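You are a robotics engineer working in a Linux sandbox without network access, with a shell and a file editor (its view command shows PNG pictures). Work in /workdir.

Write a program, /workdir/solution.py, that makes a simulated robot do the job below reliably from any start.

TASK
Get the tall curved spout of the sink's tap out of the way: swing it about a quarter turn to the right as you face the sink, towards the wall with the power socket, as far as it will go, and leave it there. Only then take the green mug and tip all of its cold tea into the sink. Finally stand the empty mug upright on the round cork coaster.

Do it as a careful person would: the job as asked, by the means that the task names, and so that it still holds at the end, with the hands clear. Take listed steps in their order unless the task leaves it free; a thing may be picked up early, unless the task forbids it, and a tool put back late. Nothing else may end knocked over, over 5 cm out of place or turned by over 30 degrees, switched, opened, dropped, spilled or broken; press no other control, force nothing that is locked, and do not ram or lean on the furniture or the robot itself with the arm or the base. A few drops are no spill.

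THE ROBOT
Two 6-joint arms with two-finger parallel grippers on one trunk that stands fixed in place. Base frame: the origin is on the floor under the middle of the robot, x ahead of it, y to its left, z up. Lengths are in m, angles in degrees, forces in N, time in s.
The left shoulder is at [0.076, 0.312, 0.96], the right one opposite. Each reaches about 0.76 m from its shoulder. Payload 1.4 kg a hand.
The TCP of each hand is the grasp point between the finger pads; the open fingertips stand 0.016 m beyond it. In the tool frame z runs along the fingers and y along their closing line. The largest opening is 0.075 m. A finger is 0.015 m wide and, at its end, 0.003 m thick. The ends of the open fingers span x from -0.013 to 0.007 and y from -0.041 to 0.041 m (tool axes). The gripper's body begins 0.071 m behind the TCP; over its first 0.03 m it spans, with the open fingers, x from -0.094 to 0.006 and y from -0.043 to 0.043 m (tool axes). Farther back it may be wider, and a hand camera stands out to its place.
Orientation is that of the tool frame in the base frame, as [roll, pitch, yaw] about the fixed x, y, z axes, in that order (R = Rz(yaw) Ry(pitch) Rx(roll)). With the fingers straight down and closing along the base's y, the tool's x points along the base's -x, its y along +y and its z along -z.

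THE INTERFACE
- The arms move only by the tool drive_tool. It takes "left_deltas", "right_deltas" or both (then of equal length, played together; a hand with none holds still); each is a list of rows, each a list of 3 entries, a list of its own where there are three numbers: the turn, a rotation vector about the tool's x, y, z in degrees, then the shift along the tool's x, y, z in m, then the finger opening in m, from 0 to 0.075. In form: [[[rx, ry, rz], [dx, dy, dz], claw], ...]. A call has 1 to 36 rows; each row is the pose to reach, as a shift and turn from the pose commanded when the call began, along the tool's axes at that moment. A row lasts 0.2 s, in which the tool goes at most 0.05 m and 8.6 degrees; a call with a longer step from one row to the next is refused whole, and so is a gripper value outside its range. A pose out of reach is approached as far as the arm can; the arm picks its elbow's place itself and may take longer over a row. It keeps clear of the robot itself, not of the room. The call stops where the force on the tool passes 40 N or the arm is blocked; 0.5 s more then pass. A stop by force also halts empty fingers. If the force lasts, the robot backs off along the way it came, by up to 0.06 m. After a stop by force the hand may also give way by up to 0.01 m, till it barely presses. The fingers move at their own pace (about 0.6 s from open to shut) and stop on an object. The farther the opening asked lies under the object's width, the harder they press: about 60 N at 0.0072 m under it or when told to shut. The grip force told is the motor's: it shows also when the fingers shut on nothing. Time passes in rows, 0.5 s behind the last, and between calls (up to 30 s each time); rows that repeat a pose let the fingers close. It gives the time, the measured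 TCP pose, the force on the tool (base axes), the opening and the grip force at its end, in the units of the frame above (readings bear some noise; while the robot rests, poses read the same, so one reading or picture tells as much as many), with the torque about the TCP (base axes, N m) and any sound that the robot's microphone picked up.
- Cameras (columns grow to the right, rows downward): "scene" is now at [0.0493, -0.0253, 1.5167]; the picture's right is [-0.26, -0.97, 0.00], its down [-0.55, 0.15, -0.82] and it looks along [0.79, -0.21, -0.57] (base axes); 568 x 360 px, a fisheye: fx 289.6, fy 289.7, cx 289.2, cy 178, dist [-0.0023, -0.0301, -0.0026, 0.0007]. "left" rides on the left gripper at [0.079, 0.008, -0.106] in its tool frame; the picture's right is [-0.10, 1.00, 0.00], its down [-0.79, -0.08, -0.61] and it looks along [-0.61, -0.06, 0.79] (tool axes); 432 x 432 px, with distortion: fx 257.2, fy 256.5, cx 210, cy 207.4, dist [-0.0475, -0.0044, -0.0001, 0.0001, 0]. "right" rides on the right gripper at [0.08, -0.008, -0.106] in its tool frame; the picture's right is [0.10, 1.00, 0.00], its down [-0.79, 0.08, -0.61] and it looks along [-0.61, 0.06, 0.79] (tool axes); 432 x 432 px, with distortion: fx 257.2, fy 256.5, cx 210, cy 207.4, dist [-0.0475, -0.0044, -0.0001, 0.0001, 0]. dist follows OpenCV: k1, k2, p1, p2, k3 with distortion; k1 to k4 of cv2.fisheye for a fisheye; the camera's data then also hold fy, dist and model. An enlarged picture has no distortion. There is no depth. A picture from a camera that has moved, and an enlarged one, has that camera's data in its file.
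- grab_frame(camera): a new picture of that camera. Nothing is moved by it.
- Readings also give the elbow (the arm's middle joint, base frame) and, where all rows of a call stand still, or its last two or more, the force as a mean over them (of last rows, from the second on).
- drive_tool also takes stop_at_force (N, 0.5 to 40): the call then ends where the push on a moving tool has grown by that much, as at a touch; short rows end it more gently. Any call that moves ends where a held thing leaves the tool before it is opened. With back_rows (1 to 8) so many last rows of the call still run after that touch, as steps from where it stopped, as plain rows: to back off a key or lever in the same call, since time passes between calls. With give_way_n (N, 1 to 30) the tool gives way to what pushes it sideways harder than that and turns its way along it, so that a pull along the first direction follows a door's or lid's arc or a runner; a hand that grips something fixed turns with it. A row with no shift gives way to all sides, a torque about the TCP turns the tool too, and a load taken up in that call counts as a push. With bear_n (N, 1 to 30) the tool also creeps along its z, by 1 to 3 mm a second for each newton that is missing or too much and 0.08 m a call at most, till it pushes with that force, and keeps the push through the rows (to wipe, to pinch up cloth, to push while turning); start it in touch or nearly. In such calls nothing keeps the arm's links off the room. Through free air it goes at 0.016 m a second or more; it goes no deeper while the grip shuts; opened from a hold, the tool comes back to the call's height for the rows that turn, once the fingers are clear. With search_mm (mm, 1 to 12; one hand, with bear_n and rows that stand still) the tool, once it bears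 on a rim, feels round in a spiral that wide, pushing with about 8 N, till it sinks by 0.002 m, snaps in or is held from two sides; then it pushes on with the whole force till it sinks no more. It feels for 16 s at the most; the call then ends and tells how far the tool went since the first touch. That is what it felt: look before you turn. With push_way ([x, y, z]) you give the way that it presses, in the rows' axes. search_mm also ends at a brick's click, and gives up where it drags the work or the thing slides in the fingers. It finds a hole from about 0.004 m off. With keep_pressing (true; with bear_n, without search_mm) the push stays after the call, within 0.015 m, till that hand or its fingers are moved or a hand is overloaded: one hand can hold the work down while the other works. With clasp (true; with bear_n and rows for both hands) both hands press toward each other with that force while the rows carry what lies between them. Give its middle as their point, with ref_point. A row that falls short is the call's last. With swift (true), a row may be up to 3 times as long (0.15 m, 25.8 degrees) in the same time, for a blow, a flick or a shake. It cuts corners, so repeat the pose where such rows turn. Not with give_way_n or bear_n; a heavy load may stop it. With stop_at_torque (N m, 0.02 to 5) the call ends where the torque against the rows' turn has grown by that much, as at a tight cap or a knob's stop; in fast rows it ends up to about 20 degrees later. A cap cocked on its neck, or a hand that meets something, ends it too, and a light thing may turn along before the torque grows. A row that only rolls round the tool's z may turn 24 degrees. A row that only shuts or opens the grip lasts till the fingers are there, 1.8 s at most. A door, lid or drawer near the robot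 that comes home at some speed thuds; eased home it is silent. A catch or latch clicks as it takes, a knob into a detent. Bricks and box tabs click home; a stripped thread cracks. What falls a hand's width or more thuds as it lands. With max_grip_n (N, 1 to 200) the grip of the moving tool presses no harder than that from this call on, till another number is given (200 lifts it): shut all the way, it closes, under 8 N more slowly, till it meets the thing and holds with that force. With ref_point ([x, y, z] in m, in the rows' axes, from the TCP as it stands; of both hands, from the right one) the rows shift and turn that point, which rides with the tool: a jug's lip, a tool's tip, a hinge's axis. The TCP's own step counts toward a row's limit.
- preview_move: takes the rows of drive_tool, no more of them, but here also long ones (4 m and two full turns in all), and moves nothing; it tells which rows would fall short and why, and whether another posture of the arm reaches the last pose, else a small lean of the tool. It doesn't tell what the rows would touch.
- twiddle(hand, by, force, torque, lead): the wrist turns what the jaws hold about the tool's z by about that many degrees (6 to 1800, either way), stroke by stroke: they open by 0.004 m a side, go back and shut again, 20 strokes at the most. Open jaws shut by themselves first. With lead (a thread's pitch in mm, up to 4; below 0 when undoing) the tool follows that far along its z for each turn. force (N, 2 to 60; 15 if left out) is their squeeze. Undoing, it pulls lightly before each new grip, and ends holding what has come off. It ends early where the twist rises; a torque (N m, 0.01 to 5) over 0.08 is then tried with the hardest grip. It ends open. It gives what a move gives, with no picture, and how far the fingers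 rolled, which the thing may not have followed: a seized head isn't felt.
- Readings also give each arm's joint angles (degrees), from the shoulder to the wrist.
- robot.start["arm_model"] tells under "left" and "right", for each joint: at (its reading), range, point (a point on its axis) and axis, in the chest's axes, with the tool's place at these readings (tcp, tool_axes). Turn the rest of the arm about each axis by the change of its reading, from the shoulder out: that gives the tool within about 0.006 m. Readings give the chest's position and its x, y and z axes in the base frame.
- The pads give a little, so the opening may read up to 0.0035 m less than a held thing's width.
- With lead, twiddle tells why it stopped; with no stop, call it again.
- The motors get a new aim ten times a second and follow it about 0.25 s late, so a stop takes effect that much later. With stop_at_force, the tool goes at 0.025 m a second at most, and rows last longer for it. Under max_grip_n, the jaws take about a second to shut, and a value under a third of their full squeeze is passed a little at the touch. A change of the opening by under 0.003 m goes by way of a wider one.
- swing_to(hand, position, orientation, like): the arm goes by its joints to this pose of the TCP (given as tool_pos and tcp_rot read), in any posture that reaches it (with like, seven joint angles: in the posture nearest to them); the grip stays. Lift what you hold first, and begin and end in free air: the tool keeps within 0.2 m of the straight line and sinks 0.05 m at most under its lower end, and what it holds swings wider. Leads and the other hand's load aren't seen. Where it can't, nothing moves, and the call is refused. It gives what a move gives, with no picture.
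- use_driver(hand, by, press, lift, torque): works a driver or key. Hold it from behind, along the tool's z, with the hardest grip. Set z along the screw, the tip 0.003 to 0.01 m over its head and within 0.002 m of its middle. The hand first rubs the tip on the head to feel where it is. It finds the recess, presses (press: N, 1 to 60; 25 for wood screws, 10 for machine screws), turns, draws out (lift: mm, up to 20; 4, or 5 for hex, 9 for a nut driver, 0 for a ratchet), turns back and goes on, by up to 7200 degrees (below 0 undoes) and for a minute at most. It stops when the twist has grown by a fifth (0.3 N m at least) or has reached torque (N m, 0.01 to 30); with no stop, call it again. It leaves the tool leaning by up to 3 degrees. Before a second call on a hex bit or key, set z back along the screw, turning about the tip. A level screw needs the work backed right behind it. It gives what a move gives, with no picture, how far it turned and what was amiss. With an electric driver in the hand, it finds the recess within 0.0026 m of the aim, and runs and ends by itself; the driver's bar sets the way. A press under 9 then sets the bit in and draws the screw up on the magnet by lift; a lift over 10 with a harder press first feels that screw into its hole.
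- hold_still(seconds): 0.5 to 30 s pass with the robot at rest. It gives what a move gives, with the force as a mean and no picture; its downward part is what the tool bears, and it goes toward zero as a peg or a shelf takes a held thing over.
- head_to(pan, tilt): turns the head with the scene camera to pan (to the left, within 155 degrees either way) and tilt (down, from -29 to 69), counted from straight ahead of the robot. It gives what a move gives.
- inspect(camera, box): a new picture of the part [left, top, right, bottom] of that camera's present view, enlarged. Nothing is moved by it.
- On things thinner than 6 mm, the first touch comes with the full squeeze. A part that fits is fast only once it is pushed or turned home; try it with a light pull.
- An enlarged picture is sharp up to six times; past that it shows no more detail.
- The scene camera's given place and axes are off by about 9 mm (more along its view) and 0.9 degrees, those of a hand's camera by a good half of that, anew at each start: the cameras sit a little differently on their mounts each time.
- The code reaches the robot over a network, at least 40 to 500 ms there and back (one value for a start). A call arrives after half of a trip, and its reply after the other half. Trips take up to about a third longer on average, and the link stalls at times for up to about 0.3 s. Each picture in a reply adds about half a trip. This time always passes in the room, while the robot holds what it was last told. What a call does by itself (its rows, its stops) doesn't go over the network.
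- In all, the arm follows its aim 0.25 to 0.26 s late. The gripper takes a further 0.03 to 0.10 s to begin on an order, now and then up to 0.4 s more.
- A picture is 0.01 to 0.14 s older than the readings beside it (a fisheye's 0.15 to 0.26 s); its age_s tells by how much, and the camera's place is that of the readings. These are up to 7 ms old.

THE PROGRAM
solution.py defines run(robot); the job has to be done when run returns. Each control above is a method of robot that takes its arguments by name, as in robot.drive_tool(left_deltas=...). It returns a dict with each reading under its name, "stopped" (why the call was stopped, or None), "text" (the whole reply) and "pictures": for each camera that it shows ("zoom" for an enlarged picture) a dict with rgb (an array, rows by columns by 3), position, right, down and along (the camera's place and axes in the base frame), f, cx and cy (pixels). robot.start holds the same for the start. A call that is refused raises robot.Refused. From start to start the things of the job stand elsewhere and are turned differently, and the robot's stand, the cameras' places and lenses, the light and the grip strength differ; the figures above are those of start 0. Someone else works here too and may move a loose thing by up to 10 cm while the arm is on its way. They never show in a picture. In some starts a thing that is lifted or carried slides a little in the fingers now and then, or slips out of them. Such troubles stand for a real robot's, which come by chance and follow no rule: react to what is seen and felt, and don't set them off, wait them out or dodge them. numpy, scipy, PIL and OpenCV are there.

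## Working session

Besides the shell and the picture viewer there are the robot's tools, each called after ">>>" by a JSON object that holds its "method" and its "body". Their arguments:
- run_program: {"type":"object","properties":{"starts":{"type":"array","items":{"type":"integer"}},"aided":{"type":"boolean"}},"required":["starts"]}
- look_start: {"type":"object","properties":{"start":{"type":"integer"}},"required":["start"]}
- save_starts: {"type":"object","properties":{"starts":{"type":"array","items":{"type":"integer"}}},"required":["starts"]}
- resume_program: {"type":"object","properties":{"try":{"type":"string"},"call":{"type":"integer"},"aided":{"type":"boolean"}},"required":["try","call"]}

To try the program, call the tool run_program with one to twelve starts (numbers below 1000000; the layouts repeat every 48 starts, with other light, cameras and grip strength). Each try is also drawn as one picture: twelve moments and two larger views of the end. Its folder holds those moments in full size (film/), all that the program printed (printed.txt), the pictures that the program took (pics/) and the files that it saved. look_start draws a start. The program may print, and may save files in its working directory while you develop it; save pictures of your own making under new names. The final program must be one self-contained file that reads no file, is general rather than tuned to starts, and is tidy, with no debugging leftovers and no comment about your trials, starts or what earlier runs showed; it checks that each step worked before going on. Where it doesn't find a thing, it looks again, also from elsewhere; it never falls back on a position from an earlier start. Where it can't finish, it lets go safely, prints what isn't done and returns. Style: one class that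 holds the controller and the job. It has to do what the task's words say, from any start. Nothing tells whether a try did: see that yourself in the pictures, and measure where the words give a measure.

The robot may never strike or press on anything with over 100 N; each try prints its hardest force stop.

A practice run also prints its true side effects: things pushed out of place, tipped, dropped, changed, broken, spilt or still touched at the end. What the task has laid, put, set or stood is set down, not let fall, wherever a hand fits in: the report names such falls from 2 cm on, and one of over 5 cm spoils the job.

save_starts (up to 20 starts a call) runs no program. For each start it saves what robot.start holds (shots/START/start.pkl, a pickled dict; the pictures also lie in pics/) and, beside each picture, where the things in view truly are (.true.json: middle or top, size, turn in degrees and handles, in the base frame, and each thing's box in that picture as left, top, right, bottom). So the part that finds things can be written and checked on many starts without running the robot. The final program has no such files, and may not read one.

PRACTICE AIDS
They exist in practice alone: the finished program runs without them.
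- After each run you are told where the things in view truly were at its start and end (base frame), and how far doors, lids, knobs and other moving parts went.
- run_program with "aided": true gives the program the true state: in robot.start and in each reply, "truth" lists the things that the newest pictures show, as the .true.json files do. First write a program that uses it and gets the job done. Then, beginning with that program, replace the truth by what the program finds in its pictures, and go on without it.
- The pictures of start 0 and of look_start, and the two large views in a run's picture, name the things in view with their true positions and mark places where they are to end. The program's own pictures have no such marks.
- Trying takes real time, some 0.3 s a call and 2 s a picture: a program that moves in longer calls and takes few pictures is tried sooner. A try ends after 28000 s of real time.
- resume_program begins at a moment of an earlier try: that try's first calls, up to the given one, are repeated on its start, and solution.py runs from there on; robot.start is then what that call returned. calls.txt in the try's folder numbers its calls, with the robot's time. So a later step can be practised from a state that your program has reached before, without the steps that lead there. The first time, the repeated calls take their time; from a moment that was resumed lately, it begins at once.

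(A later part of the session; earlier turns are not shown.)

```bash
cd /workdir && cat job.py | sed -n 1,500p
```

```text
"""Swing the tap's spout aside, empty the green mug into the sink, stand it on the cork coaster.

Lengths are in metres, angles in degrees, places in the robot's base frame.
"""
import cv2
import numpy as np
from scipy.optimize import least_squares
from scipy.spatial import cKDTree
from scipy.spatial.transform import Rotation

UP = np.array([0.0, 0.0, 1.0])
FLAT = np.array([1.0, 1.0, 0.0])
ZERO = np.zeros(3)

# Sizes and shapes of the things. Where they stand is found in the pictures.
WORKTOP = 0.91
WORKTOP_HALF_DEPTH = 0.32
# Edges round the sink's middle: the axis across each, its offset, the side that is brighter.
SINK_EDGES = ((1, 0.232, 1), (1, -0.232, -1), (1, 0.269, 1), (1, -0.269, -1),
              (0, 0.179, 1), (0, -0.189, -1), (0, -WORKTOP_HALF_DEPTH, 1))
SINK_SIDE = np.array([-0.1, 0.269, 0.0])  # from the sink's middle
POURING_SPOT = np.array([-0.06, 0.105, 0.0])
TAP_FOOT = np.array([0.234, 0.0, 0.0])
SPOUT_REACH = 0.19
SPOUT_RADIUS = 0.011
SPOUT_MOUTH = 0.208  # above the worktop
SPOUT_BEND = 0.25
SPOUT_SWING = 90.0
MUG_HEIGHT = 0.095
MUG_RADIUS = 0.039
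MUG_PROFILE = ((0.0, MUG_RADIUS), (0.094, 0.036))  # depth under the rim, radius
MUG_HANDLE = ((0.015, 0.046), (0.014, 0.056), (0.020, 0.066), (0.030, 0.071), (0.041, 0.072),
              (0.052, 0.068), (0.062, 0.060), (0.070, 0.050))
MUG_WEIGHT = 3.2  # newtons
COASTER_RADIUS = 0.05
COASTER_TOP = WORKTOP + 0.006

# The robot.
PARKED = np.array([-50.0, -20.0, 90.0, 60.0, 90.0, 0.0])
STIFFNESS = np.array([1.3, 1.3, 1.3, 0.2, 0.2, 0.17])  # N m per degree, joint by joint
ELBOW_BENT = 34.0  # with a straighter elbow the joints' friction reads as a large force
ELBOW_STRETCHED = 28.0
WRIST_STRAIGHT = 84.0
HEAD_VIEWS = ((0, 40), (30, 45), (-30, 45))
# The outline that the hand's camera sees of a shut finger, in the tool frame.
FINGER_OUTLINE = np.array([[0.007, 0.0175, -0.035], [0.007, 0.0077, -0.012], [0.007, 0.0027, 0.016],
                           [0.007, 0.0, 0.016], [-0.005, -0.0003, 0.014], [-0.025, -0.0003, -0.02]])
# Ways to push the spout. The spread hand lies on its side and reaches farther, with one finger.
SHUT_HAND = {"opening": 0.0, "tip": (0.0, 0.0, 0.016), "roll": 0.0, "rise": 0.25}
SPREAD_HAND = {"opening": 0.075, "tip": (0.004, 0.039, 0.016), "roll": -90.0, "rise": 0.5}
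# Heights above the spout's mouth: the lower it pushes, the farther the arm reaches.
PUSHES = [dict(SHUT_HAND, height=height) for height in (0.04, 0.03, 0.02, 0.01, 0.003)]
PINCH_RIM = np.array([-0.007, -0.033, 0.0])  # the mug's axis from the TCP: ahead, left
PINCH_OPENING = 0.04
FINGERTIP_HOLD = 0.0045  # fingers that close farther have the mug's wall by their very tips
CARRY_HEIGHT = 0.04


class Setback(Exception):
    """A step did not work out."""


def level(heading):
    """The level unit vector with this heading."""
    angle = np.radians(heading)
    return np.stack([np.cos(angle), np.sin(angle), np.zeros_like(angle)], axis=-1)


def heading_of(vector):
    return np.degrees(np.arctan2(vector[..., 1], vector[..., 0]))


def unit(vector):
    return vector / np.linalg.norm(vector, axis=-1, keepdims=True)


def wrap(angle):
    return (angle + 180.0) % 360.0 - 180.0


def angle_between(a, b):
    return np.degrees(np.arccos(np.clip(a @ b, -1.0, 1.0)))


def waypoints(start, goal):
    return np.linspace(start, goal, int(np.linalg.norm(goal - start) / 0.025) + 2)[1:]


def turn(vector):
    """The matrix of a rotation vector."""
    return cv2.Rodrigues(np.radians(np.asarray(vector, float)))[0]


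def turn_vector(matrix):
    return Rotation.from_matrix(matrix).as_rotvec(degrees=True)


def pointing(heading, pitch):
    """Tool axes with the fingers along a heading, pitched down, and the camera under them."""
    return turn(heading * UP) @ turn([0.0, 90.0 + pitch, 0.0])


def camera_axes(picture):
    return np.array([picture["right"], picture["down"], picture["along"]])


def remounted(picture, twist, shift):
    """The picture with its camera turned about, and shifted along, its own axes."""
    axes = turn(twist).T @ camera_axes(picture)
    return dict(picture, right=axes[0], down=axes[1], along=axes[2],
                position=picture["position"] + shift @ axes)


def project(picture, points):
    """The pixels at which a picture shows these points."""
    local = (np.asarray(points) - picture["position"]) @ camera_axes(picture).T
    flat = local[..., :2] / np.maximum(local[..., 2:], 1e-3)
    radius = np.linalg.norm(flat, axis=-1, keepdims=True) + 1e-9
    if picture.get("model") == "fisheye":
        theta = np.arctan(radius)
        flat = flat * theta / radius * np.polyval([*picture["dist"][::-1], 1.0], theta ** 2)
    elif "dist" in picture:
        flat = flat * np.polyval([*picture["dist"][1::-1], 1.0], np.minimum(radius, 1.5) ** 2)
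    focal = [picture["f"], picture.get("fy", picture["f"])]
    return flat * focal + [picture["cx"], picture["cy"]]


def sample(image, pixels):
    """The values of an image at a two-dimensional array of pixels; zero outside it."""
    return cv2.remap(image.astype(np.float32), pixels.astype(np.float32), None, cv2.INTER_LINEAR)


def outside_hull(corners, pixels):
    """How far each pixel lies outside the convex hull of the corners (negative inside)."""
    hull = corners[cv2.convexHull(corners.astype(np.float32), returnPoints=False)[:, 0]]
    sides = np.roll(hull, -1, axis=0) - hull
    normals = unit(sides[:, ::-1] * [1.0, -1.0] + 1e-12)
    return (pixels @ normals.T - (normals * hull).sum(axis=1)).max(axis=-1)


def outline(mask):
    """The pixels on the borders of a mask's larger patches, and their outward normals."""
    borders = cv2.findContours(mask.astype(np.uint8), cv2.RETR_LIST, cv2.CHAIN_APPROX_NONE)[0]
    pixels = np.vstack([[[0, 0]]] + [border[:, 0] for border in borders if len(border) > 60])
    slopes = np.dstack(np.gradient(cv2.GaussianBlur(mask.astype(np.float32), (0, 0), 3.0))[::-1])
    normals = -unit(slopes[pixels[:, 1], pixels[:, 0]] + 1e-9)
    inner = ((pixels > 1) & (pixels < np.array(mask.shape[::-1]) - 2)).all(axis=1)
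    return (pixels - 0.5 * normals)[inner], normals[inner]


def colours(picture, blur):
    return cv2.GaussianBlur(picture["rgb"].astype(np.float32), (0, 0), blur).transpose(2, 0, 1)


def brightness(picture, blur):
    return np.log(colours(picture, blur).mean(axis=0) + 8.0)


def tints(picture):
    """How much more red than blue, and than green, each pixel has than the picture at large."""
    red, green, blue = np.log(colours(picture, 1.2) + 3.0)
    return [red - other - np.median(red - other) for other in (blue, green)]


def green_mask(picture):
    warmth, redness = tints(picture)
    return (redness < -0.17) & (redness - warmth < -0.14)


def cork_mask(picture):
    warmth, redness = tints(picture)
    return (warmth > 0.28) & (redness > 0.2 * warmth) & (redness < 0.65 * warmth)


def tea_mask(picture):
    warmth, redness = tints(picture)
    return (warmth > 0.6) & (redness > 0.3)


def peaks(score, places, least):
    """Up to three places, well apart and the best first, whose score is high enough."""
    score, found = score.copy(), []
    while len(found) < 3 and score.max() > least:
        found.append(places.reshape(-1, 3)[score.argmax()])
        score[np.linalg.norm(places - found[-1], axis=-1) < 0.07] = least
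    return found


def mug_rings(mug):
    """Circles round the mug's body, from the rim down to the foot.

    A mug's pose has three rows: the middle of its rim, its axis and the way to its handle.
    """
    rim, axis = mug[:2]
    across = unit(np.cross(axis, np.eye(3)[np.abs(axis).argmin()]))
    circle = level(np.arange(0.0, 360.0, 7.5))[:, :2] @ [across, np.cross(axis, across)]
    return np.array([rim - depth * axis + radius * circle for depth, radius in MUG_PROFILE])


def mug_handle(mug):
    return np.array([mug[0] - depth * mug[1] + radius * mug[2] for depth, radius in MUG_HANDLE])


def mug_foot(mug):
    return mug[0] - MUG_HEIGHT * mug[1]


def underside(mug):
    """The point under the middle of the mug's foot that is level with its lowest edge."""
    return mug_foot(mug) - MUG_PROFILE[-1][1] * np.linalg.norm(mug[1, :2]) * UP


def wall_outline(picture, mug):
    """Pixels round the part of the mug's wall that faces the camera, and their outward normals."""
    rim, axis = mug[:2]
    across = unit(np.cross(axis, picture["position"] - rim))
    front = np.cross(across, axis)
    half = np.degrees(np.arccos(min(MUG_RADIUS / ((picture["position"] - rim) @ front), 0.9)))
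    arc = level(np.linspace(-half, half, 27))[:, :2] @ [front, across]
    top, bottom = (rim - depth * axis + radius * arc for depth, radius in MUG_PROFILE)
    edges = project(picture, [top, np.linspace(top[-1], bottom[-1], 27),
                              bottom[::-1], np.linspace(bottom[0], top[0], 27)])
    normals = unit(np.gradient(edges, axis=1) + 1e-9)[..., ::-1] * [1.0, -1.0]
    return edges[:, 1:-1].reshape(-1, 2), normals[:, 1:-1].reshape(-1, 2)


def fit_mug(picture, mug, slack):
    """Fit the mug's wall to the green outline in a picture, starting from a guessed pose.

    slack: how far the guess may be off sideways, in height and in tilt. Returns the pose and
    the share of the wall's outline that was matched.
    """
    border, facing = outline(green_mask(picture))
    width = 2.0 * MUG_RADIUS * picture["f"] / np.linalg.norm(mug[0] - picture["position"])
    scale = np.repeat(slack, (2, 1, 3))

    def posed(change):
        return np.vstack([mug[0] + (change * scale)[:3], mug[1:] @ turn((change * scale)[3:]).T])

    def pairs(change, gate):
        """The outline's points that have a border nearby which faces their way, and that border."""
        pixels, normals = wall_outline(picture, posed(change))
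        gaps, nearest = cKDTree(np.c_[border, 1.5 * gate * facing]).query(
            np.c_[pixels, 1.5 * gate * normals])
        return gaps < gate, border[nearest[gaps < gate]]

    def cost(change, gate, used, partners):
        pixels, normals = wall_outline(picture, posed(change))
        off = ((pixels[used] - partners) * normals[used]).sum(axis=1) * 5.0 / gate
        return np.r_[np.sign(off) * np.sqrt(np.log1p(off ** 2)), 2.0 * change]

    best = np.zeros(6)
    for limit in np.array([0.5, 0.35, 0.2, 0.12, 0.07, 0.04, 0.04]) * width:
        best = least_squares(cost, best, args=(limit, *pairs(best, limit)), max_nfev=12).x
    return posed(best), pairs(best, 0.025 * width)[0].mean()


def handle_way(picture, mug):
    """The way to the standing mug's handle: green beside the wall, a paler green before it."""
    ways = level(np.arange(0.0, 360.0, 3.0))
    on, past = (project(picture, [mug_handle([*mug[:2], stretch * way]) for way in ways])
                for stretch in (1.0, 1.3))
    body, green = project(picture, mug_rings(mug)).reshape(-1, 2), green_mask(picture)
    before = (outside_hull(body, on) < 0) & (ways @ (picture["position"] - mug[0]) > 0.0)[:, None]
    red = np.log(sample(colours(picture, 2.0)[0], on) + 8.0)
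    votes = (2.0 * sample(green, on) - 1.0) * (outside_hull(body, on) > 4)
    if before.any():
        pale = np.tanh((red - np.median(red[before]) - 0.2) / 0.15)
        votes += before * np.minimum(pale, 2.0 * sample(green, on) - 1.0)
    # Green that goes on past the handle belongs to something else.
    votes[:, 3:] -= 2.5 * (sample(green, past) * (outside_hull(body, past) > 40))[:, 3:]
    return ways[sum(np.roll(votes.sum(axis=1), by) for by in range(-2, 3)).argmax()]


class TeaJob:
    """The controller of both arms and the head, and the job that they do."""

    def __init__(self, robot):
        self.robot = robot
        self.state = robot.start
        self.arms = {hand: self.read_arm_model(hand) for hand in ("left", "right")}
        self.aim = {hand: self.joints(hand) for hand in self.arms}
        self.sent = {hand: self.tool_pose(hand) for hand in self.arms}
        self.opening = {hand: min(self.state[hand + "_width"], 0.075) for hand in self.arms}
        self.load = {hand: 0.0 for hand in self.arms}
        self.view = None
        self.scene = None
        self.mount = (ZERO, ZERO)  # how the head's camera truly sits: its twist and its shift
        self.hand_mount = (ZERO, ZERO)
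        self.room = np.eye(3)  # the worktop's axes
        self.sink = None
        self.coaster = None
        self.held = None  # the mug's pose in the tool frame
        self.droop = 0.0  # how much lower the held mug is than the readings say
        self.taken_from = None
        self.emptied = False
        self.amiss = None

    # ---------------------------------------------------------------- kinematics

    def read_arm_model(self, hand):
        model = self.state["arm_model"][hand]
        chest, axes = np.array(self.state["chest position"]), np.array(self.state["chest axes"])
        used = np.linalg.norm(model["axis"], axis=1) > 0.5
        low, high = (np.array(model["range"])[used] + [3.0, -3.0]).T
        low[3] += 6.0  # room for the wrist to be aimed above a load
        return {"used": used, "low": low, "high": high, "at": np.array(model["at"])[used],
                "points": chest + np.array(model["point"])[used] @ axes,
                "axes": unit(np.array(model["axis"])[used] @ axes),
                "tcp": chest + np.array(model["tcp"]) @ axes,
                "tool": Rotation.from_matrix((np.array(model["tool_axes"]) @ axes).T).as_matrix()}

    def joints(self, hand):
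        return np.array(self.state[hand + "_joint angles"])[self.arms[hand]["used"]]

    def tool_pose(self, hand):
        axes = Rotation.from_euler("xyz", self.state[hand + "_tcp_rot"], degrees=True)
        return np.array(self.state[hand + "_tool_pos"]), axes.as_matrix()

    def chain(self, hand, joints):
        """The TCP, the tool's axes, and each joint's place and axis at these joint angles."""
        arm = self.arms[hand]
        rotation, shift, points, axes = np.eye(3), np.zeros(3), [], []
        for point, axis, angle in zip(arm["points"], arm["axes"], joints - arm["at"]):
            points.append(rotation @ point + shift)
            axes.append(rotation @ axis)
            rotation = rotation @ turn(axis * angle)
            shift = points[-1] - rotation @ point
        return (rotation @ arm["tcp"] + shift, rotation @ arm["tool"],
                np.array(points), np.array(axes))

    def solve(self, hand, seed, misses, elbow=ELBOW_BENT):
        """The joint angles near the seed at which misses(tcp, tool, points, joints) is least."""
        low, high = self.arms[hand]["low"].copy(), self.arms[hand]["high"]
        low[2] = elbow

        def cost(joints):
            return np.r_[misses(*self.chain(hand, joints)[:3], joints), 0.003 * (joints - seed)]

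        start = np.clip(seed, low + 0.01, high - 0.01)
        return least_squares(cost, start, bounds=(low, high), ftol=1e-5, max_nfev=60).x

    def reach(self, hand, seed, place, axes, firmness=1.0):
        """Joint angles for a pose; a low firmness gives up the tool's axes before its place."""
        return self.solve(hand, seed, lambda tcp, tool, points, joints: np.r_[
            500.0 * (tcp - place), firmness * turn_vector(tool @ axes.T)])

    def sag(self, hand, joints):
        """How far each joint, and the TCP, gives under one newton hung from the fingers."""
        tcp, _, points, axes = self.chain(hand, joints)
        levers = (axes * np.cross(UP, tcp - points)).sum(axis=1)
        return levers / STIFFNESS, np.radians(levers / STIFFNESS) @ levers

    # ---------------------------------------------------------------- motion

    def follow(self, hand, path, speed=0.15, spin=35.0, opening=None, load=None):
        """Drive through a list of joint angles, aiming high enough to carry the load."""
        if opening is not None:
            self.opening[hand] = opening
        loads = [self.load[hand], self.load[hand] if load is None else load]
        dense = [self.aim[hand]]
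        for joints in path:
            count = int(np.abs(joints - dense[-1]).max()) + 2
            dense.extend(np.linspace(dense[-1], joints, count)[1:])
        poses = [self.chain(hand, joints) for joints in dense]
        clock = np.cumsum([0.0] + [
            max(np.linalg.norm(b[0] - a[0]) / speed,
                np.linalg.norm(turn_vector(a[1].T @ b[1])) / spin, 1e-4)
            for a, b in zip(poses, poses[1:])])
        count = int(max(clock[-1] / 0.2, 2.0 * abs(loads[1] - loads[0]))) + 3
        pace = np.minimum(np.minimum(np.arange(count), np.arange(count)[::-1]) + 1.0, 3.0)
        steps = [(np.array([np.interp(share * clock[-1], clock, j) for j in np.transpose(dense)]),
                  np.interp(share, [0.0, 1.0], loads)) for share in np.cumsum(pace) / pace.sum()]
        steps.append(steps[-1])
        while steps:
            self.drive(hand, steps[:36])
            steps = steps[36:]
            if steps and self.state["stopped"]:
                return self.follow(hand, [step[0] for step in steps], speed, spin, load=loads[1])

    def drive(self, hand, steps):
        """Send one call's rows, each given as joint angles and a load."""
        origin, axes = self.sent[hand]
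        rows = []
        for joints, load in steps:
            tcp, tool = self.chain(hand, joints - load * self.sag(hand, joints)[0])[:2]
            rows.append([turn_vector(axes.T @ tool).tolist(), ((tcp - origin) @ axes).tolist(),
                         float(self.opening[hand])])
        self.state = self.robot.drive_tool(**{hand + "_deltas": rows})
        self.sent[hand] = (tcp, tool)
        self.aim[hand], self.load[hand] = steps[-1]
        stopped = self.state["stopped"] or ""
        # The joints' friction alone can hold the arm a few centimetres off its aim.
        miss = np.linalg.norm(self.tool_pose(hand)[0] - self.chain(hand, joints)[0])
        arrived = miss < 0.04 + load * self.sag(hand, joints)[1]
        if stopped or ("out of reach" in self.state["text"] and not arrived):
            self.sent[hand], self.aim[hand] = self.tool_pose(hand), self.joints(hand)
            self.load[hand] = 0.0
            if not (arrived and "blocked" in stopped):
                raise Setback(f"the {hand} arm {stopped or 'does not reach'}")

    def slide(self, hand, place, axes, firmness=1.0, **how):
        """Take the TCP along a straight line."""
        joints, path = self.aim[hand], []
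        for point in waypoints(self.chain(hand, joints)[0], place):
            joints = self.reach(hand, joints, point, axes, firmness)
            path.append(joints)
        self.follow(hand, path, **how)

    def set_fingers(self, hand, opening):
        self.opening[hand] = opening
        self.drive(hand, [(self.aim[hand], self.load[hand])] * 4)

    def park(self, hand):
        """Raise the hand above everything on the worktop, then fold the arm out of the view."""
        tcp, tool = self.chain(hand, self.aim[hand])[:2]
        if tcp[2] < WORKTOP + 0.18:
            self.slide(hand, np.r_[tcp[:2], WORKTOP + 0.2], tool, firmness=0.05)
        self.follow(hand, [PARKED], speed=0.2)
        # Rows are relative. One absolute move makes the commanded pose known again.
        tcp, tool = self.chain(hand, PARKED)[:2]
        angles = Rotation.from_matrix(tool).as_euler("xyz", degrees=True)
        self.state = self.robot.swing_to(hand=hand, position=tcp.tolist(),
                                         orientation=angles.tolist(),
                                         like=np.insert(PARKED, 2, 0.0).tolist())
        self.sent[hand], self.aim[hand] = (tcp, tool), PARKED

    # ---------------------------------------------------------------- seeing

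    def look(self, view):
        if view != self.view:
            self.robot.head_to(pan=view[0], tilt=view[1])
            self.state = self.robot.hold_still(seconds=0.5)
            self.view = view
        picture = self.robot.grab_frame(camera="scene")["pictures"]["scene"]
        self.scene = remounted(picture, *self.mount)
        return self.scene

    def look_closer(self, place, size):
        """An enlarged picture of what lies within `size` of a place."""
        height, width = self.scene["rgb"].shape[:2]
        half = size * self.scene["f"] / np.linalg.norm(place - self.scene["position"])
        half = np.clip(half, 47.0, [0.4 * width, 0.5 * height])
        middle = np.clip(project(self.scene, place), half, [width, height] - half)
        box = [int(edge) for edge in np.r_[middle - half, middle + half]]
        picture = self.robot.inspect(camera="scene", box=box)["pictures"]["zoom"]
        return remounted(picture, *self.mount)

    def square_up(self, view):
        """Find the camera's twist, and the worktop's axes, from the room's straight edges."""
        self.mount = (ZERO, ZERO)
        scene = self.look(view)
        wide = self.look_closer(scene["position"] + scene["along"], 1.0)
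        grey = np.sqrt(wide["rgb"].mean(axis=2))
        ends = cv2.createLineSegmentDetector().detect((255 * grey / grey.max()).astype(np.uint8))[0]
        if ends is None:
            return
        ends = ends.reshape(-1, 2, 2) - [wide["cx"], wide["cy"]]
        lengths = np.linalg.norm(ends[:, 1] - ends[:, 0], axis=1)
        weights = np.minimum(lengths, 150.0) * (lengths > 15.0)
        rays = np.insert(ends, 2, wide["f"], axis=2) @ camera_axes(wide)
        normals = unit(np.cross(rays[:, 0], rays[:, 1]))

        def cost(change, gate):
            off = np.degrees(np.abs(normals @ turn(change).T).min(axis=1)) / gate
            return off * np.sqrt(weights / (1.0 + off ** 2))

        best = min(np.outer(range(-30, 31, 2), UP), key=lambda c: np.linalg.norm(cost(c, 2.0)))
        for limit in (1.5, 0.7, 0.35):
            best = least_squares(cost, best, args=(limit,)).x
        self.room = turn(-best[2] * UP) if abs(best[2]) > 3.0 else np.eye(3)
        self.mount = (camera_axes(wide) @ turn_vector(self.room @ turn(best)), ZERO)
        self.scene = remounted(scene, *self.mount)

    def grid(self, height, cell):
        """Places at a height over the worktop, or over all that is ahead while it is unknown."""
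        near, far = 0.15, 1.2
        if self.sink is not None:
            near, far = (self.sink @ self.room)[0] + np.array([-1, 1]) * WORKTOP_HALF_DEPTH
        x, y = np.mgrid[near:far:cell, -0.85:0.85:cell]
        return np.stack([x, y, np.full_like(x, height)], axis=-1) @ self.room.T

    def match_sink(self, picture, cell=0.003):
        """How well the sink's edges match a picture at best, and where."""
        places = self.grid(WORKTOP, cell)
        plan = sample(brightness(picture, 0.6), project(picture, places))
        slopes = np.clip(np.gradient(cv2.GaussianBlur(plan, (0, 0), 1.5)), -0.1, 0.1)
        slopes = [cv2.blur(slopes[0], (121, 1)), cv2.blur(slopes[1], (1, 95))]
        score = np.mean([np.tanh(side * np.roll(slopes[axis], -round(offset / cell), axis) / 0.06)
                         for axis, offset, side in SINK_EDGES], axis=0)
        return score.max(), places.reshape(-1, 3)[score.argmax()]

    def find_sink(self):
        """The middle of the sink. Its apparent size tells how far forward the camera sits."""
        for view in HEAD_VIEWS:
            self.square_up(view)
            advances = np.linspace([0.0, 0.0, -0.035], [0.0, 0.0, 0.035], 15)
            matches = [self.match_sink(remounted(self.scene, ZERO, by)) for by in advances]
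            best = np.argmax([score for score, _ in matches])
            if matches[best][0] > 0.5:
```

```bash
cd /workdir && cat job.py | sed -n 500,1000p; diff job.py job_v6.py; cat sol_dev.py; cat ends.py; cat t_v.py
```

```text
            if matches[best][0] > 0.5:
                self.mount = (self.mount[0], advances[best])
                return matches[best][1]
        raise Setback("the sink is not to be seen")

    def find_spout(self):
        """The heading from the tap's foot to the spout's mouth, by the edges of the tube."""
        foot = self.sink + self.room @ TAP_FOOT
        headings = heading_of(self.room[:, 0]) + np.arange(90.0, 271.0, 1.5)
        arc = np.radians(np.arange(0.0, 181.0, 6.0))
        out = SPOUT_REACH * np.r_[np.zeros(15), 0.5 - 0.5 * np.cos(arc), np.ones(6)]
        high = SPOUT_BEND + np.r_[np.linspace(-0.15, -0.01, 15), 0.5 * SPOUT_REACH * np.sin(arc),
                                  np.linspace(-0.006, -0.036, 6)]
        tube = foot + out[:, None] * level(headings)[:, None] + high[:, None] * UP
        for view in HEAD_VIEWS:
            self.look(view)
            close = self.look_closer(tube.mean(axis=(0, 1)), 0.24)
            sight = tube - close["position"]
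            side = SPOUT_RADIUS * unit(np.cross(np.gradient(tube, axis=1), sight))
            edges, beyond = (np.hstack([project(close, tube - by * side),
                                        project(close, tube + by * side)]) for by in (1.0, 1.4))
            width = 5.0 * np.linalg.norm(beyond - edges, axis=-1).mean()
            slopes = np.dstack(np.gradient(brightness(close, 0.06 * width))[::-1])
            across = unit(beyond - edges) * width / 1.5

            def contrast(pixels):
                return np.tanh(np.abs((sample(slopes, pixels) * across).sum(axis=2))).mean(axis=1)

            shifts = np.mgrid[-0.35:0.36:0.05, -0.3:0.31:0.1].reshape(2, -1).T * width
            score = np.max([contrast(edges + by) - contrast(beyond + by) for by in shifts], axis=0)
            if score.max() > 0.25:
                return headings[score.argmax()]
        raise Setback("the spout is not to be seen")

    def find_mug(self):
        """The pose of the standing mug."""
        rims = self.grid(WORKTOP + MUG_HEIGHT, 0.007).reshape(-1, 1, 3)
        for view in HEAD_VIEWS:
            picture = self.look(view)
            facing = heading_of(picture["position"] - rims)
            wall = np.hstack([rims - depth * UP + MUG_RADIUS * level(facing + [-50, -20, 20, 50])
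                              for depth in (0.012, 0.035, 0.06, 0.085)])
            clear = np.hstack([rims + 0.7 * MUG_RADIUS * level(facing + [-80, -40, 0, 40, 80, 180])]
                              + [rims - depth * UP + 1.3 * MUG_RADIUS * level(facing + [-90, 90])
                                 for depth in (0.03, 0.06, 0.09)])
            inside, outside = (sample(green_mask(picture), project(picture, points)).mean(axis=1)
                               for points in (wall, clear))
            fits = []
            for rim in peaks(inside - outside, rims[:, 0], 0.55):
                close = self.look_closer(rim - 0.04 * UP, 0.11)
                mug = fit_mug(close, np.array([rim, UP, ZERO]), (0.02, 0.003, 1.0))[0]
                mug[2] = handle_way(close, mug)
                fits.append(fit_mug(close, mug, (0.02, 0.003, 6.0)))
                if fits[-1][1] > 0.72:
                    break
            mug, matched = max(fits, key=lambda fit: fit[1], default=(None, 0.0))
            if matched > 0.55:
                return mug
        raise Setback("the green mug is not to be seen standing on the worktop")

    @staticmethod
    def match_coaster(close, guess):
        """The middle of the coaster's top near a guess, or None; part of its edge is enough."""
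        cork = cv2.GaussianBlur(cork_mask(close).astype(np.float32), (0, 0), 2.0)
        shifts = np.mgrid[-0.045:0.045:0.0015, -0.045:0.045:0.0015, 0:1].reshape(3, -1, 1)
        middles = guess + shifts.transpose(1, 2, 0)
        core = middles - 0.5 * (COASTER_TOP - WORKTOP) * UP
        spokes = level(np.arange(0.0, 360.0, 5.0))
        inner, outer = (sample(cork, project(close, core + (COASTER_RADIUS + gap) * spokes))
                        for gap in (-0.003, 0.004))
        edge = (inner - 2.0 * outer).mean(axis=1)
        if edge.max() < 0.25:
            return None
        return middles[edge > 0.95 * edge.max(), 0].mean(axis=0)

    def find_coaster(self, mug):
        """The middle of the coaster's top, in plain sight or showing from under the mug."""
        places = self.grid(COASTER_TOP, 0.005)
        radii = np.hypot(*np.mgrid[-15:16, -15:16]) * 0.005 / COASTER_RADIUS
        disc = ((radii < 1.0) - 1.0 * (radii > 1.2)) / (radii < 1.0).sum()
        for view in HEAD_VIEWS:
            picture = self.look(view)
            cover = cv2.filter2D(sample(cork_mask(picture), project(picture, places)), -1, disc)
            for guess in [*peaks(cover, places, 0.1), np.r_[mug_foot(mug)[:2], COASTER_TOP]]:
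                coaster = self.match_coaster(self.look_closer(guess, 0.13), guess)
                if coaster is not None:
                    return coaster
        raise Setback("the cork coaster is not to be seen")

    def find_hand_mount(self):
        """Find how the hand's camera truly sits from where it shows the open fingers."""
        picture = self.robot.grab_frame(camera="left")["pictures"]["left"]
        light, (tcp, tool) = brightness(picture, 0.7), self.tool_pose("left")
        corners = FINGER_OUTLINE + [0.0, 0.5 * self.state["left_width"], 0.0]
        corners = tcp + np.array([corners, corners[::-1] * [1.0, -1.0, 1.0]]) @ tool.T
        points = np.linspace(corners[:, :-1], corners[:, 1:], 10)
        outward = unit(np.gradient(project(picture, points), axis=0))[..., ::-1] * [-1.5, 1.5]
        points, outward = points[1:-1].reshape(-1, 3), outward[1:-1].reshape(-1, 2)
        shifts = np.mgrid[-12:13, -12:13, -20:21].reshape(3, -1).T * 0.001
        pixels = project(picture, points - (shifts @ camera_axes(picture))[:, None])
        score = np.tanh(sample(light, pixels + outward) - sample(light, pixels - outward)).mean(1)
        if score.max() > 0.25:
            self.hand_mount = (ZERO, shifts[score.argmax()])

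    def mug_from_hand(self, mug, slack):
        """The mug's pose as the hand's camera sees it, given a guess."""
        picture = self.robot.grab_frame(camera="left")["pictures"]["left"]
        picture = remounted(picture, *self.hand_mount)
        for doubt in (1.0, 2.5):
            seen, matched = fit_mug(picture, mug, doubt * np.array(slack))
            if matched > 0.33:
                return seen
        raise Setback("the mug is not where the hand expects it")

    # ---------------------------------------------------------------- the spout

    def beside_spout(self, hand, push, heading, gap=0.0, overlap=0.03):
        """Joint angles that lay the fingers left of the spout's end, the pushing tip past it.

        The fingers are turned so that their side faces roughly the way the spout goes. Also
        returns by how much the tip gets past it, which is less at the end of the arm's reach.
        """
        end = self.sink + self.room @ TAP_FOOT + SPOUT_MOUTH * UP + SPOUT_REACH * level(heading)
        way = np.clip(heading_of(end - self.arms[hand]["points"][0]), heading - 228, heading - 145)
        ahead, left = level(way), level(way + 90.0)

        def misses(tcp, tool, points, joints):
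            offset = tcp + tool @ push["tip"] - end
            return np.r_[500.0 * (offset[2] - push["height"] - 0.2 * max(offset @ ahead, 0.0)),
                         500.0 * (offset @ left - SPOUT_RADIUS - 0.004 - gap),
                         120.0 * (offset @ ahead - overlap),
                         300.0 * min(offset @ ahead - min(overlap, 0.0), 0.0),
                         0.3 * (heading_of(tool[:, 2]) - way), 3.0 * (tool[2, 2] - push["rise"]),
                         0.15 * (joints[4] - 90.0), joints[5] - push["roll"],
                         0.13 * min(joints[2] - ELBOW_BENT - 4.0, 0.0)]

        seed = np.array([0.0, 30.0, 75.0, -25.0, 90.0, push["roll"]])
        joints = self.solve(hand, seed, misses, ELBOW_STRETCHED)
        tcp, tool = self.chain(hand, joints)[:2]
        return joints, (tcp + tool @ push["tip"] - end) @ ahead

    def push_spout(self, hand, push, start, end, overrun=0.0):
        """Push the spout round from one heading to another, then on by at most the overrun.

        Returns whether the fingers were brought to a halt.
        """
        # Fingers that advance while the spout still comes towards them would wedge it.
        least = np.clip(self.beside_spout(hand, push, start)[1] - 0.003, 0.007, 0.018)

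        def beside(heading, gap, farther=0.0):
            overlap = np.interp(heading, [150.0, 195.0, 225.0], [0.028, least, 0.04]) + farther
            return self.beside_spout(hand, push, heading, gap, overlap)[0]

        arc = [beside(heading, 0.0) for heading in np.linspace(start, end, 16)]
        stages = np.array_split(arc, int((end - start) / 25.0) + 1)
        stages += [[beside(end, -extra, 0.2 * extra)] for extra in np.arange(0.025, overrun, 0.025)]
        try:
            self.follow(hand, [beside(start, 0.04, by) for by in (-0.16, -0.1, -0.05, 0.0)],
                        opening=push["opening"])
            for stage in stages:
                self.follow(hand, stage, speed=0.04)
                lag = np.linalg.norm(self.tool_pose(hand)[0] - self.sent[hand][0])
                if self.state["stopped"] or lag > 0.062:
                    return True
            return False
        finally:
            tcp, tool = self.tool_pose(hand)
            left, back = level(heading_of(tool[:, 2]) + np.array([90.0, 180.0]))
            self.slide(hand, tcp + 0.008 * left + 0.015 * back, tool, speed=0.05)
            self.slide(hand, tcp + 0.02 * left + 0.16 * back, tool)
            self.park(hand)

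    def swing_spout(self):
        """Swing the spout to the right until it is both felt and seen to be at its stop."""
        heading = self.find_spout()
        stop = heading + SPOUT_SWING
        # At full stretch the fingers can stick on the spout, so a halt takes a second try.
        stretched = self.beside_spout("right", PUSHES[0], stop)[1] < 0.015
        for push in PUSHES:
            left, right = (self.beside_spout(hand, push, heading)[1] for hand in ("left", "right"))
            if right < min(left, 0.026) and stop - heading > 60.0:
                self.attempt(self.push_spout, "left", push, heading, heading + 30.0)
                heading = self.find_spout()
            if stretched and stop - heading < 20.0:
                push = {**push, **SPREAD_HAND}
            halted = self.attempt(self.push_spout, "right", push, heading, max(heading, stop), 0.13)
            before, heading = heading, self.find_spout()
            if halted and heading > stop - 5.0 and (heading <= before or not stretched):
                return
        if heading < stop - 10.0:
            raise Setback("the spout does not go as far as its stop")
        print("The spout is swung aside as far as the arm reaches, but its stop was not felt.")

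    # ---------------------------------------------------------------- the mug

    def pick_up(self, mug):
        """Pinch the mug's wall on its left side, clear of the handle, and lift it."""
        shoulder = self.arms["left"]["points"][0]
        # Steep, deep fingers hold a full mug best; flatter ones reach a coaster that lies far off.
        goal = mug[0] if self.coaster is None else self.coaster
        span = min(np.linalg.norm((goal - shoulder)[:2]), 0.7 if self.emptied else 0.63)
        pitch, depth = (np.interp(span, [0.58, 0.7], ends) for ends in ([45, 35], [0.022, 0.015]))
        straight = heading_of(mug[0] - shoulder) + 10.0
        heading = next(straight + by for by in sorted(range(-60, 61, 2), key=abs)
                       if abs(wrap(straight + by + 93.0 - heading_of(mug[2]))) > 50.0)
        axes, to_rim = pointing(heading, pitch), turn(heading * UP) @ PINCH_RIM + depth * UP
        above = mug[0] - to_rim + (depth + 0.05) * UP - 0.035 * level(heading)
        seed = np.array([0.0, -15.0, 120.0, 20.0, 90.0, 0.0])
        self.follow("left", [self.reach("left", seed, above + by * UP, axes) for by in (0.04, 0.0)],
                    opening=PINCH_OPENING)
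        close = self.look_closer(mug[0] - 0.04 * UP, 0.11)
        again, matched = fit_mug(close, mug, (0.02, 0.001, 0.5))
        if matched < 0.25 or np.linalg.norm(again[0] - mug[0]) > 0.008:
            raise Setback("the mug has been moved")
        self.taken_from = mug_foot(mug)

        self.find_hand_mount()
        seen = self.mug_from_hand(mug, (0.025, 0.02, 5.0))
        seen = self.close_in(seen, to_rim - (depth + 0.028) * UP, axes, (0.008, 0.012))
        # Where the mug seems to lean, it is the wrist that hangs askew of its readings.
        askew = turn(np.clip(np.degrees(np.cross(mug[1], seen[1])), -7.0, 7.0))
        seen = self.close_in(seen, askew @ to_rim, askew @ axes, (0.007, 0.004))
        self.set_fingers("left", 0.0)
        self.note_hold(seen)
        self.check_hold()
        self.droop = underside(self.held_mug())[2] - self.taken_from[2]
        tcp, tool = self.sent["left"]
        self.slide("left", tcp + (CARRY_HEIGHT + 0.008) * UP, tool, speed=0.05, load=MUG_WEIGHT)
        self.check_firm_hold()

    def close_in(self, mug, to_rim, axes, tolerance):
        """Steer the open hand by its camera until the rim lies at to_rim from the TCP."""
        def off():
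            miss = mug[0] - to_rim - self.tool_pose("left")[0]
            return max(np.linalg.norm(miss[:2]) / tolerance[0], abs(miss[2]) / tolerance[1])

        lag = ZERO
        for _ in range(3):
            self.slide("left", mug[0] - to_rim + lag, axes, speed=0.05)
            mug = self.mug_from_hand(mug, (0.02, 0.015, 5.0))
            lag = np.clip(self.sent["left"][0] - self.tool_pose("left")[0], -0.007, 0.007)
            if off() < 1.0:
                break
        if off() > 2.0:
            raise Setback("the fingers do not get round the mug's wall")
        return mug

    def note_hold(self, mug):
        tcp, tool = self.tool_pose("left")
        self.held = (mug - np.outer([1, 0, 0], tcp)) @ tool

    def held_mug(self, joints=None):
        """The held mug's pose by the arm's readings, or at the given joint angles."""
        tcp, tool = self.tool_pose("left") if joints is None else self.chain("left", joints)[:2]
        return self.held @ tool.T + np.outer([1, 0, 0], tcp)

    def grips(self):
        return self.opening["left"] == 0.0 and self.state["left_width"] > 0.002

    def check_hold(self):
        """See how the mug sits in the fingers by now."""
        if not self.grips():
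            raise Setback("the mug is not in the fingers")
        self.note_hold(self.mug_from_hand(self.held_mug(), (0.012, 0.015, 12.0)))

    def check_firm_hold(self):
        self.check_hold()
        if self.state["left_width"] < FINGERTIP_HOLD or self.held[0] @ self.held[1] < 0.004:
            raise Setback("the mug has slid too far out of the fingers")

    def away_from_fingers(self):
        axis = self.held[1]
        return unit(np.array([0.0, -1.0, 0.0]) + axis[1] * axis)

    def hold_at(self, seed, point, place, tilt=0.0, wrist=WRIST_STRAIGHT):
        """Joint angles that bring a point of the held mug to a place, with the mug tipped away
        from the fingers. At the end of the arm's reach, the mug leans to get there."""
        down = (np.sin(np.radians(tilt)) * self.away_from_fingers()
                - np.cos(np.radians(tilt)) * self.held[1])
        return self.solve("left", seed, lambda tcp, tool, points, joints: np.r_[
            500.0 * (tcp + tool @ point - self.droop * UP - place), 25.0 * (tool @ down + UP),
            0.06 * (joints[4] - wrist), 500.0 * np.minimum(points[3:, 2] - WORKTOP - 0.11, 0.0)])

    def lip_place(self, tilt):
        """Where the mug's lip is held at a tilt: well inside the sink once tea can run."""
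        side = SINK_SIDE - [0.0, MUG_RADIUS, 0.0]
        spot = side + np.interp(tilt, [0, 10, 30], [0.0, 0.6, 1.0]) * (POURING_SPOT - side)
        height = np.interp(tilt, [0, 70, 90, 130], [MUG_HEIGHT + CARRY_HEIGHT, 0.09, 0.09, 0.13])
        return self.sink + self.room @ spot + height * UP

    def tip(self, tilts, spin=35.0):
        """Take the mug through these tilts; when upright it is at the side of the sink."""
        lip, path = self.held[0] + MUG_RADIUS * self.away_from_fingers(), [self.aim["left"]]
        for tilt in tilts:
            path.append(self.hold_at(path[-1], lip, self.lip_place(tilt), tilt))
        self.follow("left", path[1:], speed=0.08, spin=spin, load=MUG_WEIGHT)

    def sight_mug(self):
        """The held mug's pose as the head's camera sees it, and the picture."""
        guess = self.held_mug() - np.outer([self.droop, 0.0, 0.0], UP)
        close = self.look_closer(guess[0] - 0.06 * guess[1], 0.13)
        mug, matched = fit_mug(close, guess, (0.02, 0.003, 6.0))
        return mug if matched > 0.3 else guess, close

    def tea_in_sight(self):
        """The share of the held mug's mouth in which the head's camera sees tea."""
        mug, close = self.sight_mug()
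        mouth = mug[0] + np.linspace(0.1, 1.0, 10)[:, None, None] * (mug_rings(mug)[0] - mug[0])
        return sample(tea_mask(close), project(close, mouth)).mean()

    def pour(self):
        """Tip the mug well past level over the sink, let it drain, and look into it."""
        self.carry([self.sink + self.room @ SINK_SIDE + CARRY_HEIGHT * UP])
        self.check_firm_hold()
        self.tip(range(10, 131, 10), spin=18.0)
        self.state = self.robot.hold_still(seconds=3.0)
        self.check_hold()
        tilt = angle_between(self.held_mug()[1], UP)
        self.tip(range(120, 59, -10))
        self.emptied = self.tea_in_sight() < 0.02 and tilt > 100.0
        self.tip(range(50, -1, -10))
        self.check_hold()
        if not self.emptied:
            raise Setback("the mug is not empty yet")

    def carry(self, places, speed=0.07):
        """Take the upright mug's underside from place to place, along straight lines."""
        path = [self.aim["left"]]
        here = underside(self.held_mug(path[0])) - self.droop * UP
        for point in np.vstack([waypoints(*leg) for leg in zip([here, *places], places)]):
            mug = self.held_mug(path[-1])
            foot = point + mug_foot(mug) - underside(mug)
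            path.append(self.hold_at(path[-1], mug_foot(self.held), foot))
        self.follow("left", path[1:], speed=speed, load=MUG_WEIGHT)

    def carry_across(self, place, height):
        """Bring the mug to a height where it is, then take it over a place on the worktop."""
        here = np.r_[mug_foot(self.held_mug())[:2], WORKTOP]
        self.carry([here + height * UP, place + height * UP])

    def lower(self, place):
        """Bring the mug down on a place and hand its weight over."""
        self.carry([place - 0.004 * UP], speed=0.03)
        self.follow("left", [self.aim["left"]], load=0.0)
        self.droop = underside(self.held_mug())[2] - place[2]

    def uncover_coaster(self):
        """Find a coaster that has been lost sight of, taking the mug aside in case it hides it."""
        if self.coaster is None:
            self.coaster = self.attempt(self.find_coaster, self.held_mug())
        if self.coaster is None:
            self.carry_across(self.sink + self.room @ SINK_SIDE, CARRY_HEIGHT)
            self.coaster = self.find_coaster(self.held_mug())

    def sight_coaster(self):
        """Look at the held mug and the coaster together; returns the mug and how far it is off."""
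        mug, close = self.sight_mug()
        self.coaster = self.match_coaster(close, self.coaster)
        self.uncover_coaster()
        return mug, (mug_foot(mug) - self.coaster) * FLAT

    def stand_on_coaster(self):
        self.uncover_coaster()
        place = self.coaster
        self.carry([place + CARRY_HEIGHT * UP])
        self.check_hold()
        mug, miss = self.sight_coaster()
        joints = self.hold_at(self.aim["left"], mug_foot(self.held), place - miss)
        if angle_between(self.held_mug(joints)[1], UP) > 24.0:
            raise Setback("held as it is, the mug cannot be stood on the coaster")
        for tolerance in (0.009, 0.013, np.inf):
            place = place - miss
            self.carry([place + 0.025 * UP], speed=0.04)
            self.lower(place)
            mug, miss = self.sight_coaster()
            if np.linalg.norm(miss) < tolerance:
                break
            self.carry([place + 0.03 * UP], speed=0.04)
        # With loose fingers, go along with the rim while a leaning mug settles flat.
        self.set_fingers("left", 0.019)
        tcp, tool = self.sent["left"]
        self.slide("left", tcp - MUG_HEIGHT * mug[1] * FLAT, tool, firmness=0.1, speed=0.02)
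        self.release()

    def release(self):
        """Open the fingers, draw them straight up out of the mug, and park the arm."""
        self.held = None
        self.load["left"] = 0.0
        self.set_fingers("left", max(self.opening["left"], 0.028))
        tcp, tool = self.sent["left"]
        clear = np.r_[tcp[:2], max(tcp[2], COASTER_TOP + MUG_HEIGHT + self.droop + 0.05)]
        self.slide("left", clear, tool, firmness=0.1, speed=0.04)
        back = max(clear[0] - 0.5, 0.0) * level(heading_of(tool[:, 2]))
        self.slide("left", clear + 0.06 * UP - back, tool, firmness=0.1)
        self.park("left")

    def let_go(self):
        """Free the left hand safely: a mug that it still holds goes back to where it stood."""
        if self.held is not None and self.grips():
            self.attempt(self.check_hold)
            tilt = int(angle_between(self.held_mug()[1], UP))
            if tilt > 30:
                self.tip([*range(tilt - 10, 0, -10), 0])
            if np.linalg.norm((mug_foot(self.held_mug()) - self.taken_from)[:2]) > 0.03:
                self.carry_across(self.taken_from, 0.025)
            self.lower(self.taken_from)
        if self.aim["left"] is not PARKED:
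            self.release()

    def mug_to_be_fetched(self):
        """The mug's pose, or None once it stands empty and upright on the coaster."""
        mug = self.find_mug()
        self.coaster = self.attempt(self.find_coaster, mug)
        if not self.emptied or self.coaster is None:
            return mug
        miss = np.linalg.norm((mug_foot(mug) - self.coaster)[:2])
        return None if miss < 0.016 and angle_between(mug[1], UP) < 8.0 else mug

    def empty_and_stand_mug(self):
        """Do what is left to do with the mug, and see that it stands on the coaster."""
        mug = self.mug_to_be_fetched()
        if mug is None:
            return
        self.pick_up(mug)
        if not self.emptied:
            self.pour()
        self.stand_on_coaster()
        if self.mug_to_be_fetched() is not None:
            raise Setback("the mug does not stand squarely on the coaster")

    # ---------------------------------------------------------------- the job

    def get_ready(self):
        for hand in self.arms:
            self.park(hand)
        self.sink = self.find_sink()

    def attempt(self, step, *args):
        """Try a step and return its result. What was amiss with it, if anything, is noted."""
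        try:
            result, self.amiss = step(*args), None
        except (Setback, self.robot.Refused) as setback:
            result, self.amiss = None, setback
        return result

    def persist(self, step, tries, recover=None):
        """Try a step until it works. Returns None then, else what was amiss the last time."""
        for _ in range(tries):
            self.attempt(step)
            amiss = self.amiss
            if amiss is None:
                break
            if recover:
                self.persist(recover, 3)
        return amiss

    def run(self):
        amiss = self.persist(self.get_ready, 3) or self.persist(self.swing_spout, 1)
        if amiss:
            print(f"Not done: swinging the spout, emptying and standing the mug ({amiss}).")
            return
        amiss = self.persist(self.empty_and_stand_mug, 8, recover=self.let_go)
        if amiss:
            print(f"Not done: {'' if self.emptied else 'emptying and '}standing the mug ({amiss}).")


def run(robot):
    TeaJob(robot).run()
43d42
< WRIST_STRAIGHT = 84.0
774c773
<     def hold_at(self, seed, point, place, tilt=0.0, wrist=WRIST_STRAIGHT):
---
>     def hold_at(self, seed, point, place, tilt=0.0):
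781c780
<             0.06 * (joints[4] - wrist), 500.0 * np.minimum(points[3:, 2] - WORKTOP - 0.11, 0.0)])
---
>             0.06 * (joints[4] - 84.0), 500.0 * np.minimum(points[3:, 2] - WORKTOP - 0.11, 0.0)])
import sys; sys.path.insert(0,'/workdir')
import dev
def run(robot): dev.main(robot)
import sys,glob,numpy as np,cv2,json
from PIL import Image
tiles=[]
for r in sys.argv[1:]:
    for d in sorted(glob.glob(f'runs/{int(r):03d}_*')):
        P=sorted(glob.glob(d+'/pics/*.png'));k=''.join(p.split('_')[-1][0] for p in P)
        i=k.rfind('lzllz')+1;j=k.rfind('zszs') if False else None
        z=[p for p in P if p.endswith('zoom.png')]
        t=np.hstack([np.array(Image.open(p).convert('RGB').resize((200,200))) for p in (P[i],z[-1])])
        t=np.ascontiguousarray((255*(t/max(t.max(),1))**0.8).astype(np.uint8));cv2.putText(t,d.split('start')[1],(4,18),0,0.6,(255,255,0),2);tiles.append(t)
while len(tiles)%4: tiles.append(0*tiles[0])
Image.fromarray(np.vstack([np.hstack(tiles[i:i+4]) for i in range(0,len(tiles),4)])).save('v/a.png')
import pickle,numpy as np,job,glob
from job import *
np.set_printoptions(precision=2,suppress=True,linewidth=200)
class R: pass
for d in ['031_start98','031_start64','031_start79','031_start62','021_start9','021_start54']:
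    L=pickle.load(open(f'runs/{d}/log.pkl','rb'));r=R();r.start=L[0][2];J=TeaJob(r)
    i=[k for k,x in enumerate(L) if 'tea_in_sight' in x[2].get('who','')][0]
    J.__dict__.update(L[i-1][2]['J']);cam=np.array(L[i][2]['pictures']['zoom']['position'])
    lip=J.held[0]+MUG_RADIUS*J.away_from_fingers();print(d,J.sink[:2])
    for tilt in (55,):
        q=J.aim['left']
        for w in (84,60,45,30):
            q=J.hold_at(q,lip,J.lip_place(tilt),tilt,w);m=J.held_mug(q);t,T,P,_=J.chain('left',q);s=unit(cam-m[0])
            print('  ',tilt,w,q.round(),'off axis %.0f dheading %.0f del %.0f hand off %.0f'%(angle_between(m[1],s),wrap(heading_of(m[1])-heading_of(s)),angle_between(m[1],UP)-angle_between(s,UP),angle_between(-T[:,2],s)),P[3],(t+T@[0.16,0,-0.12]))
```

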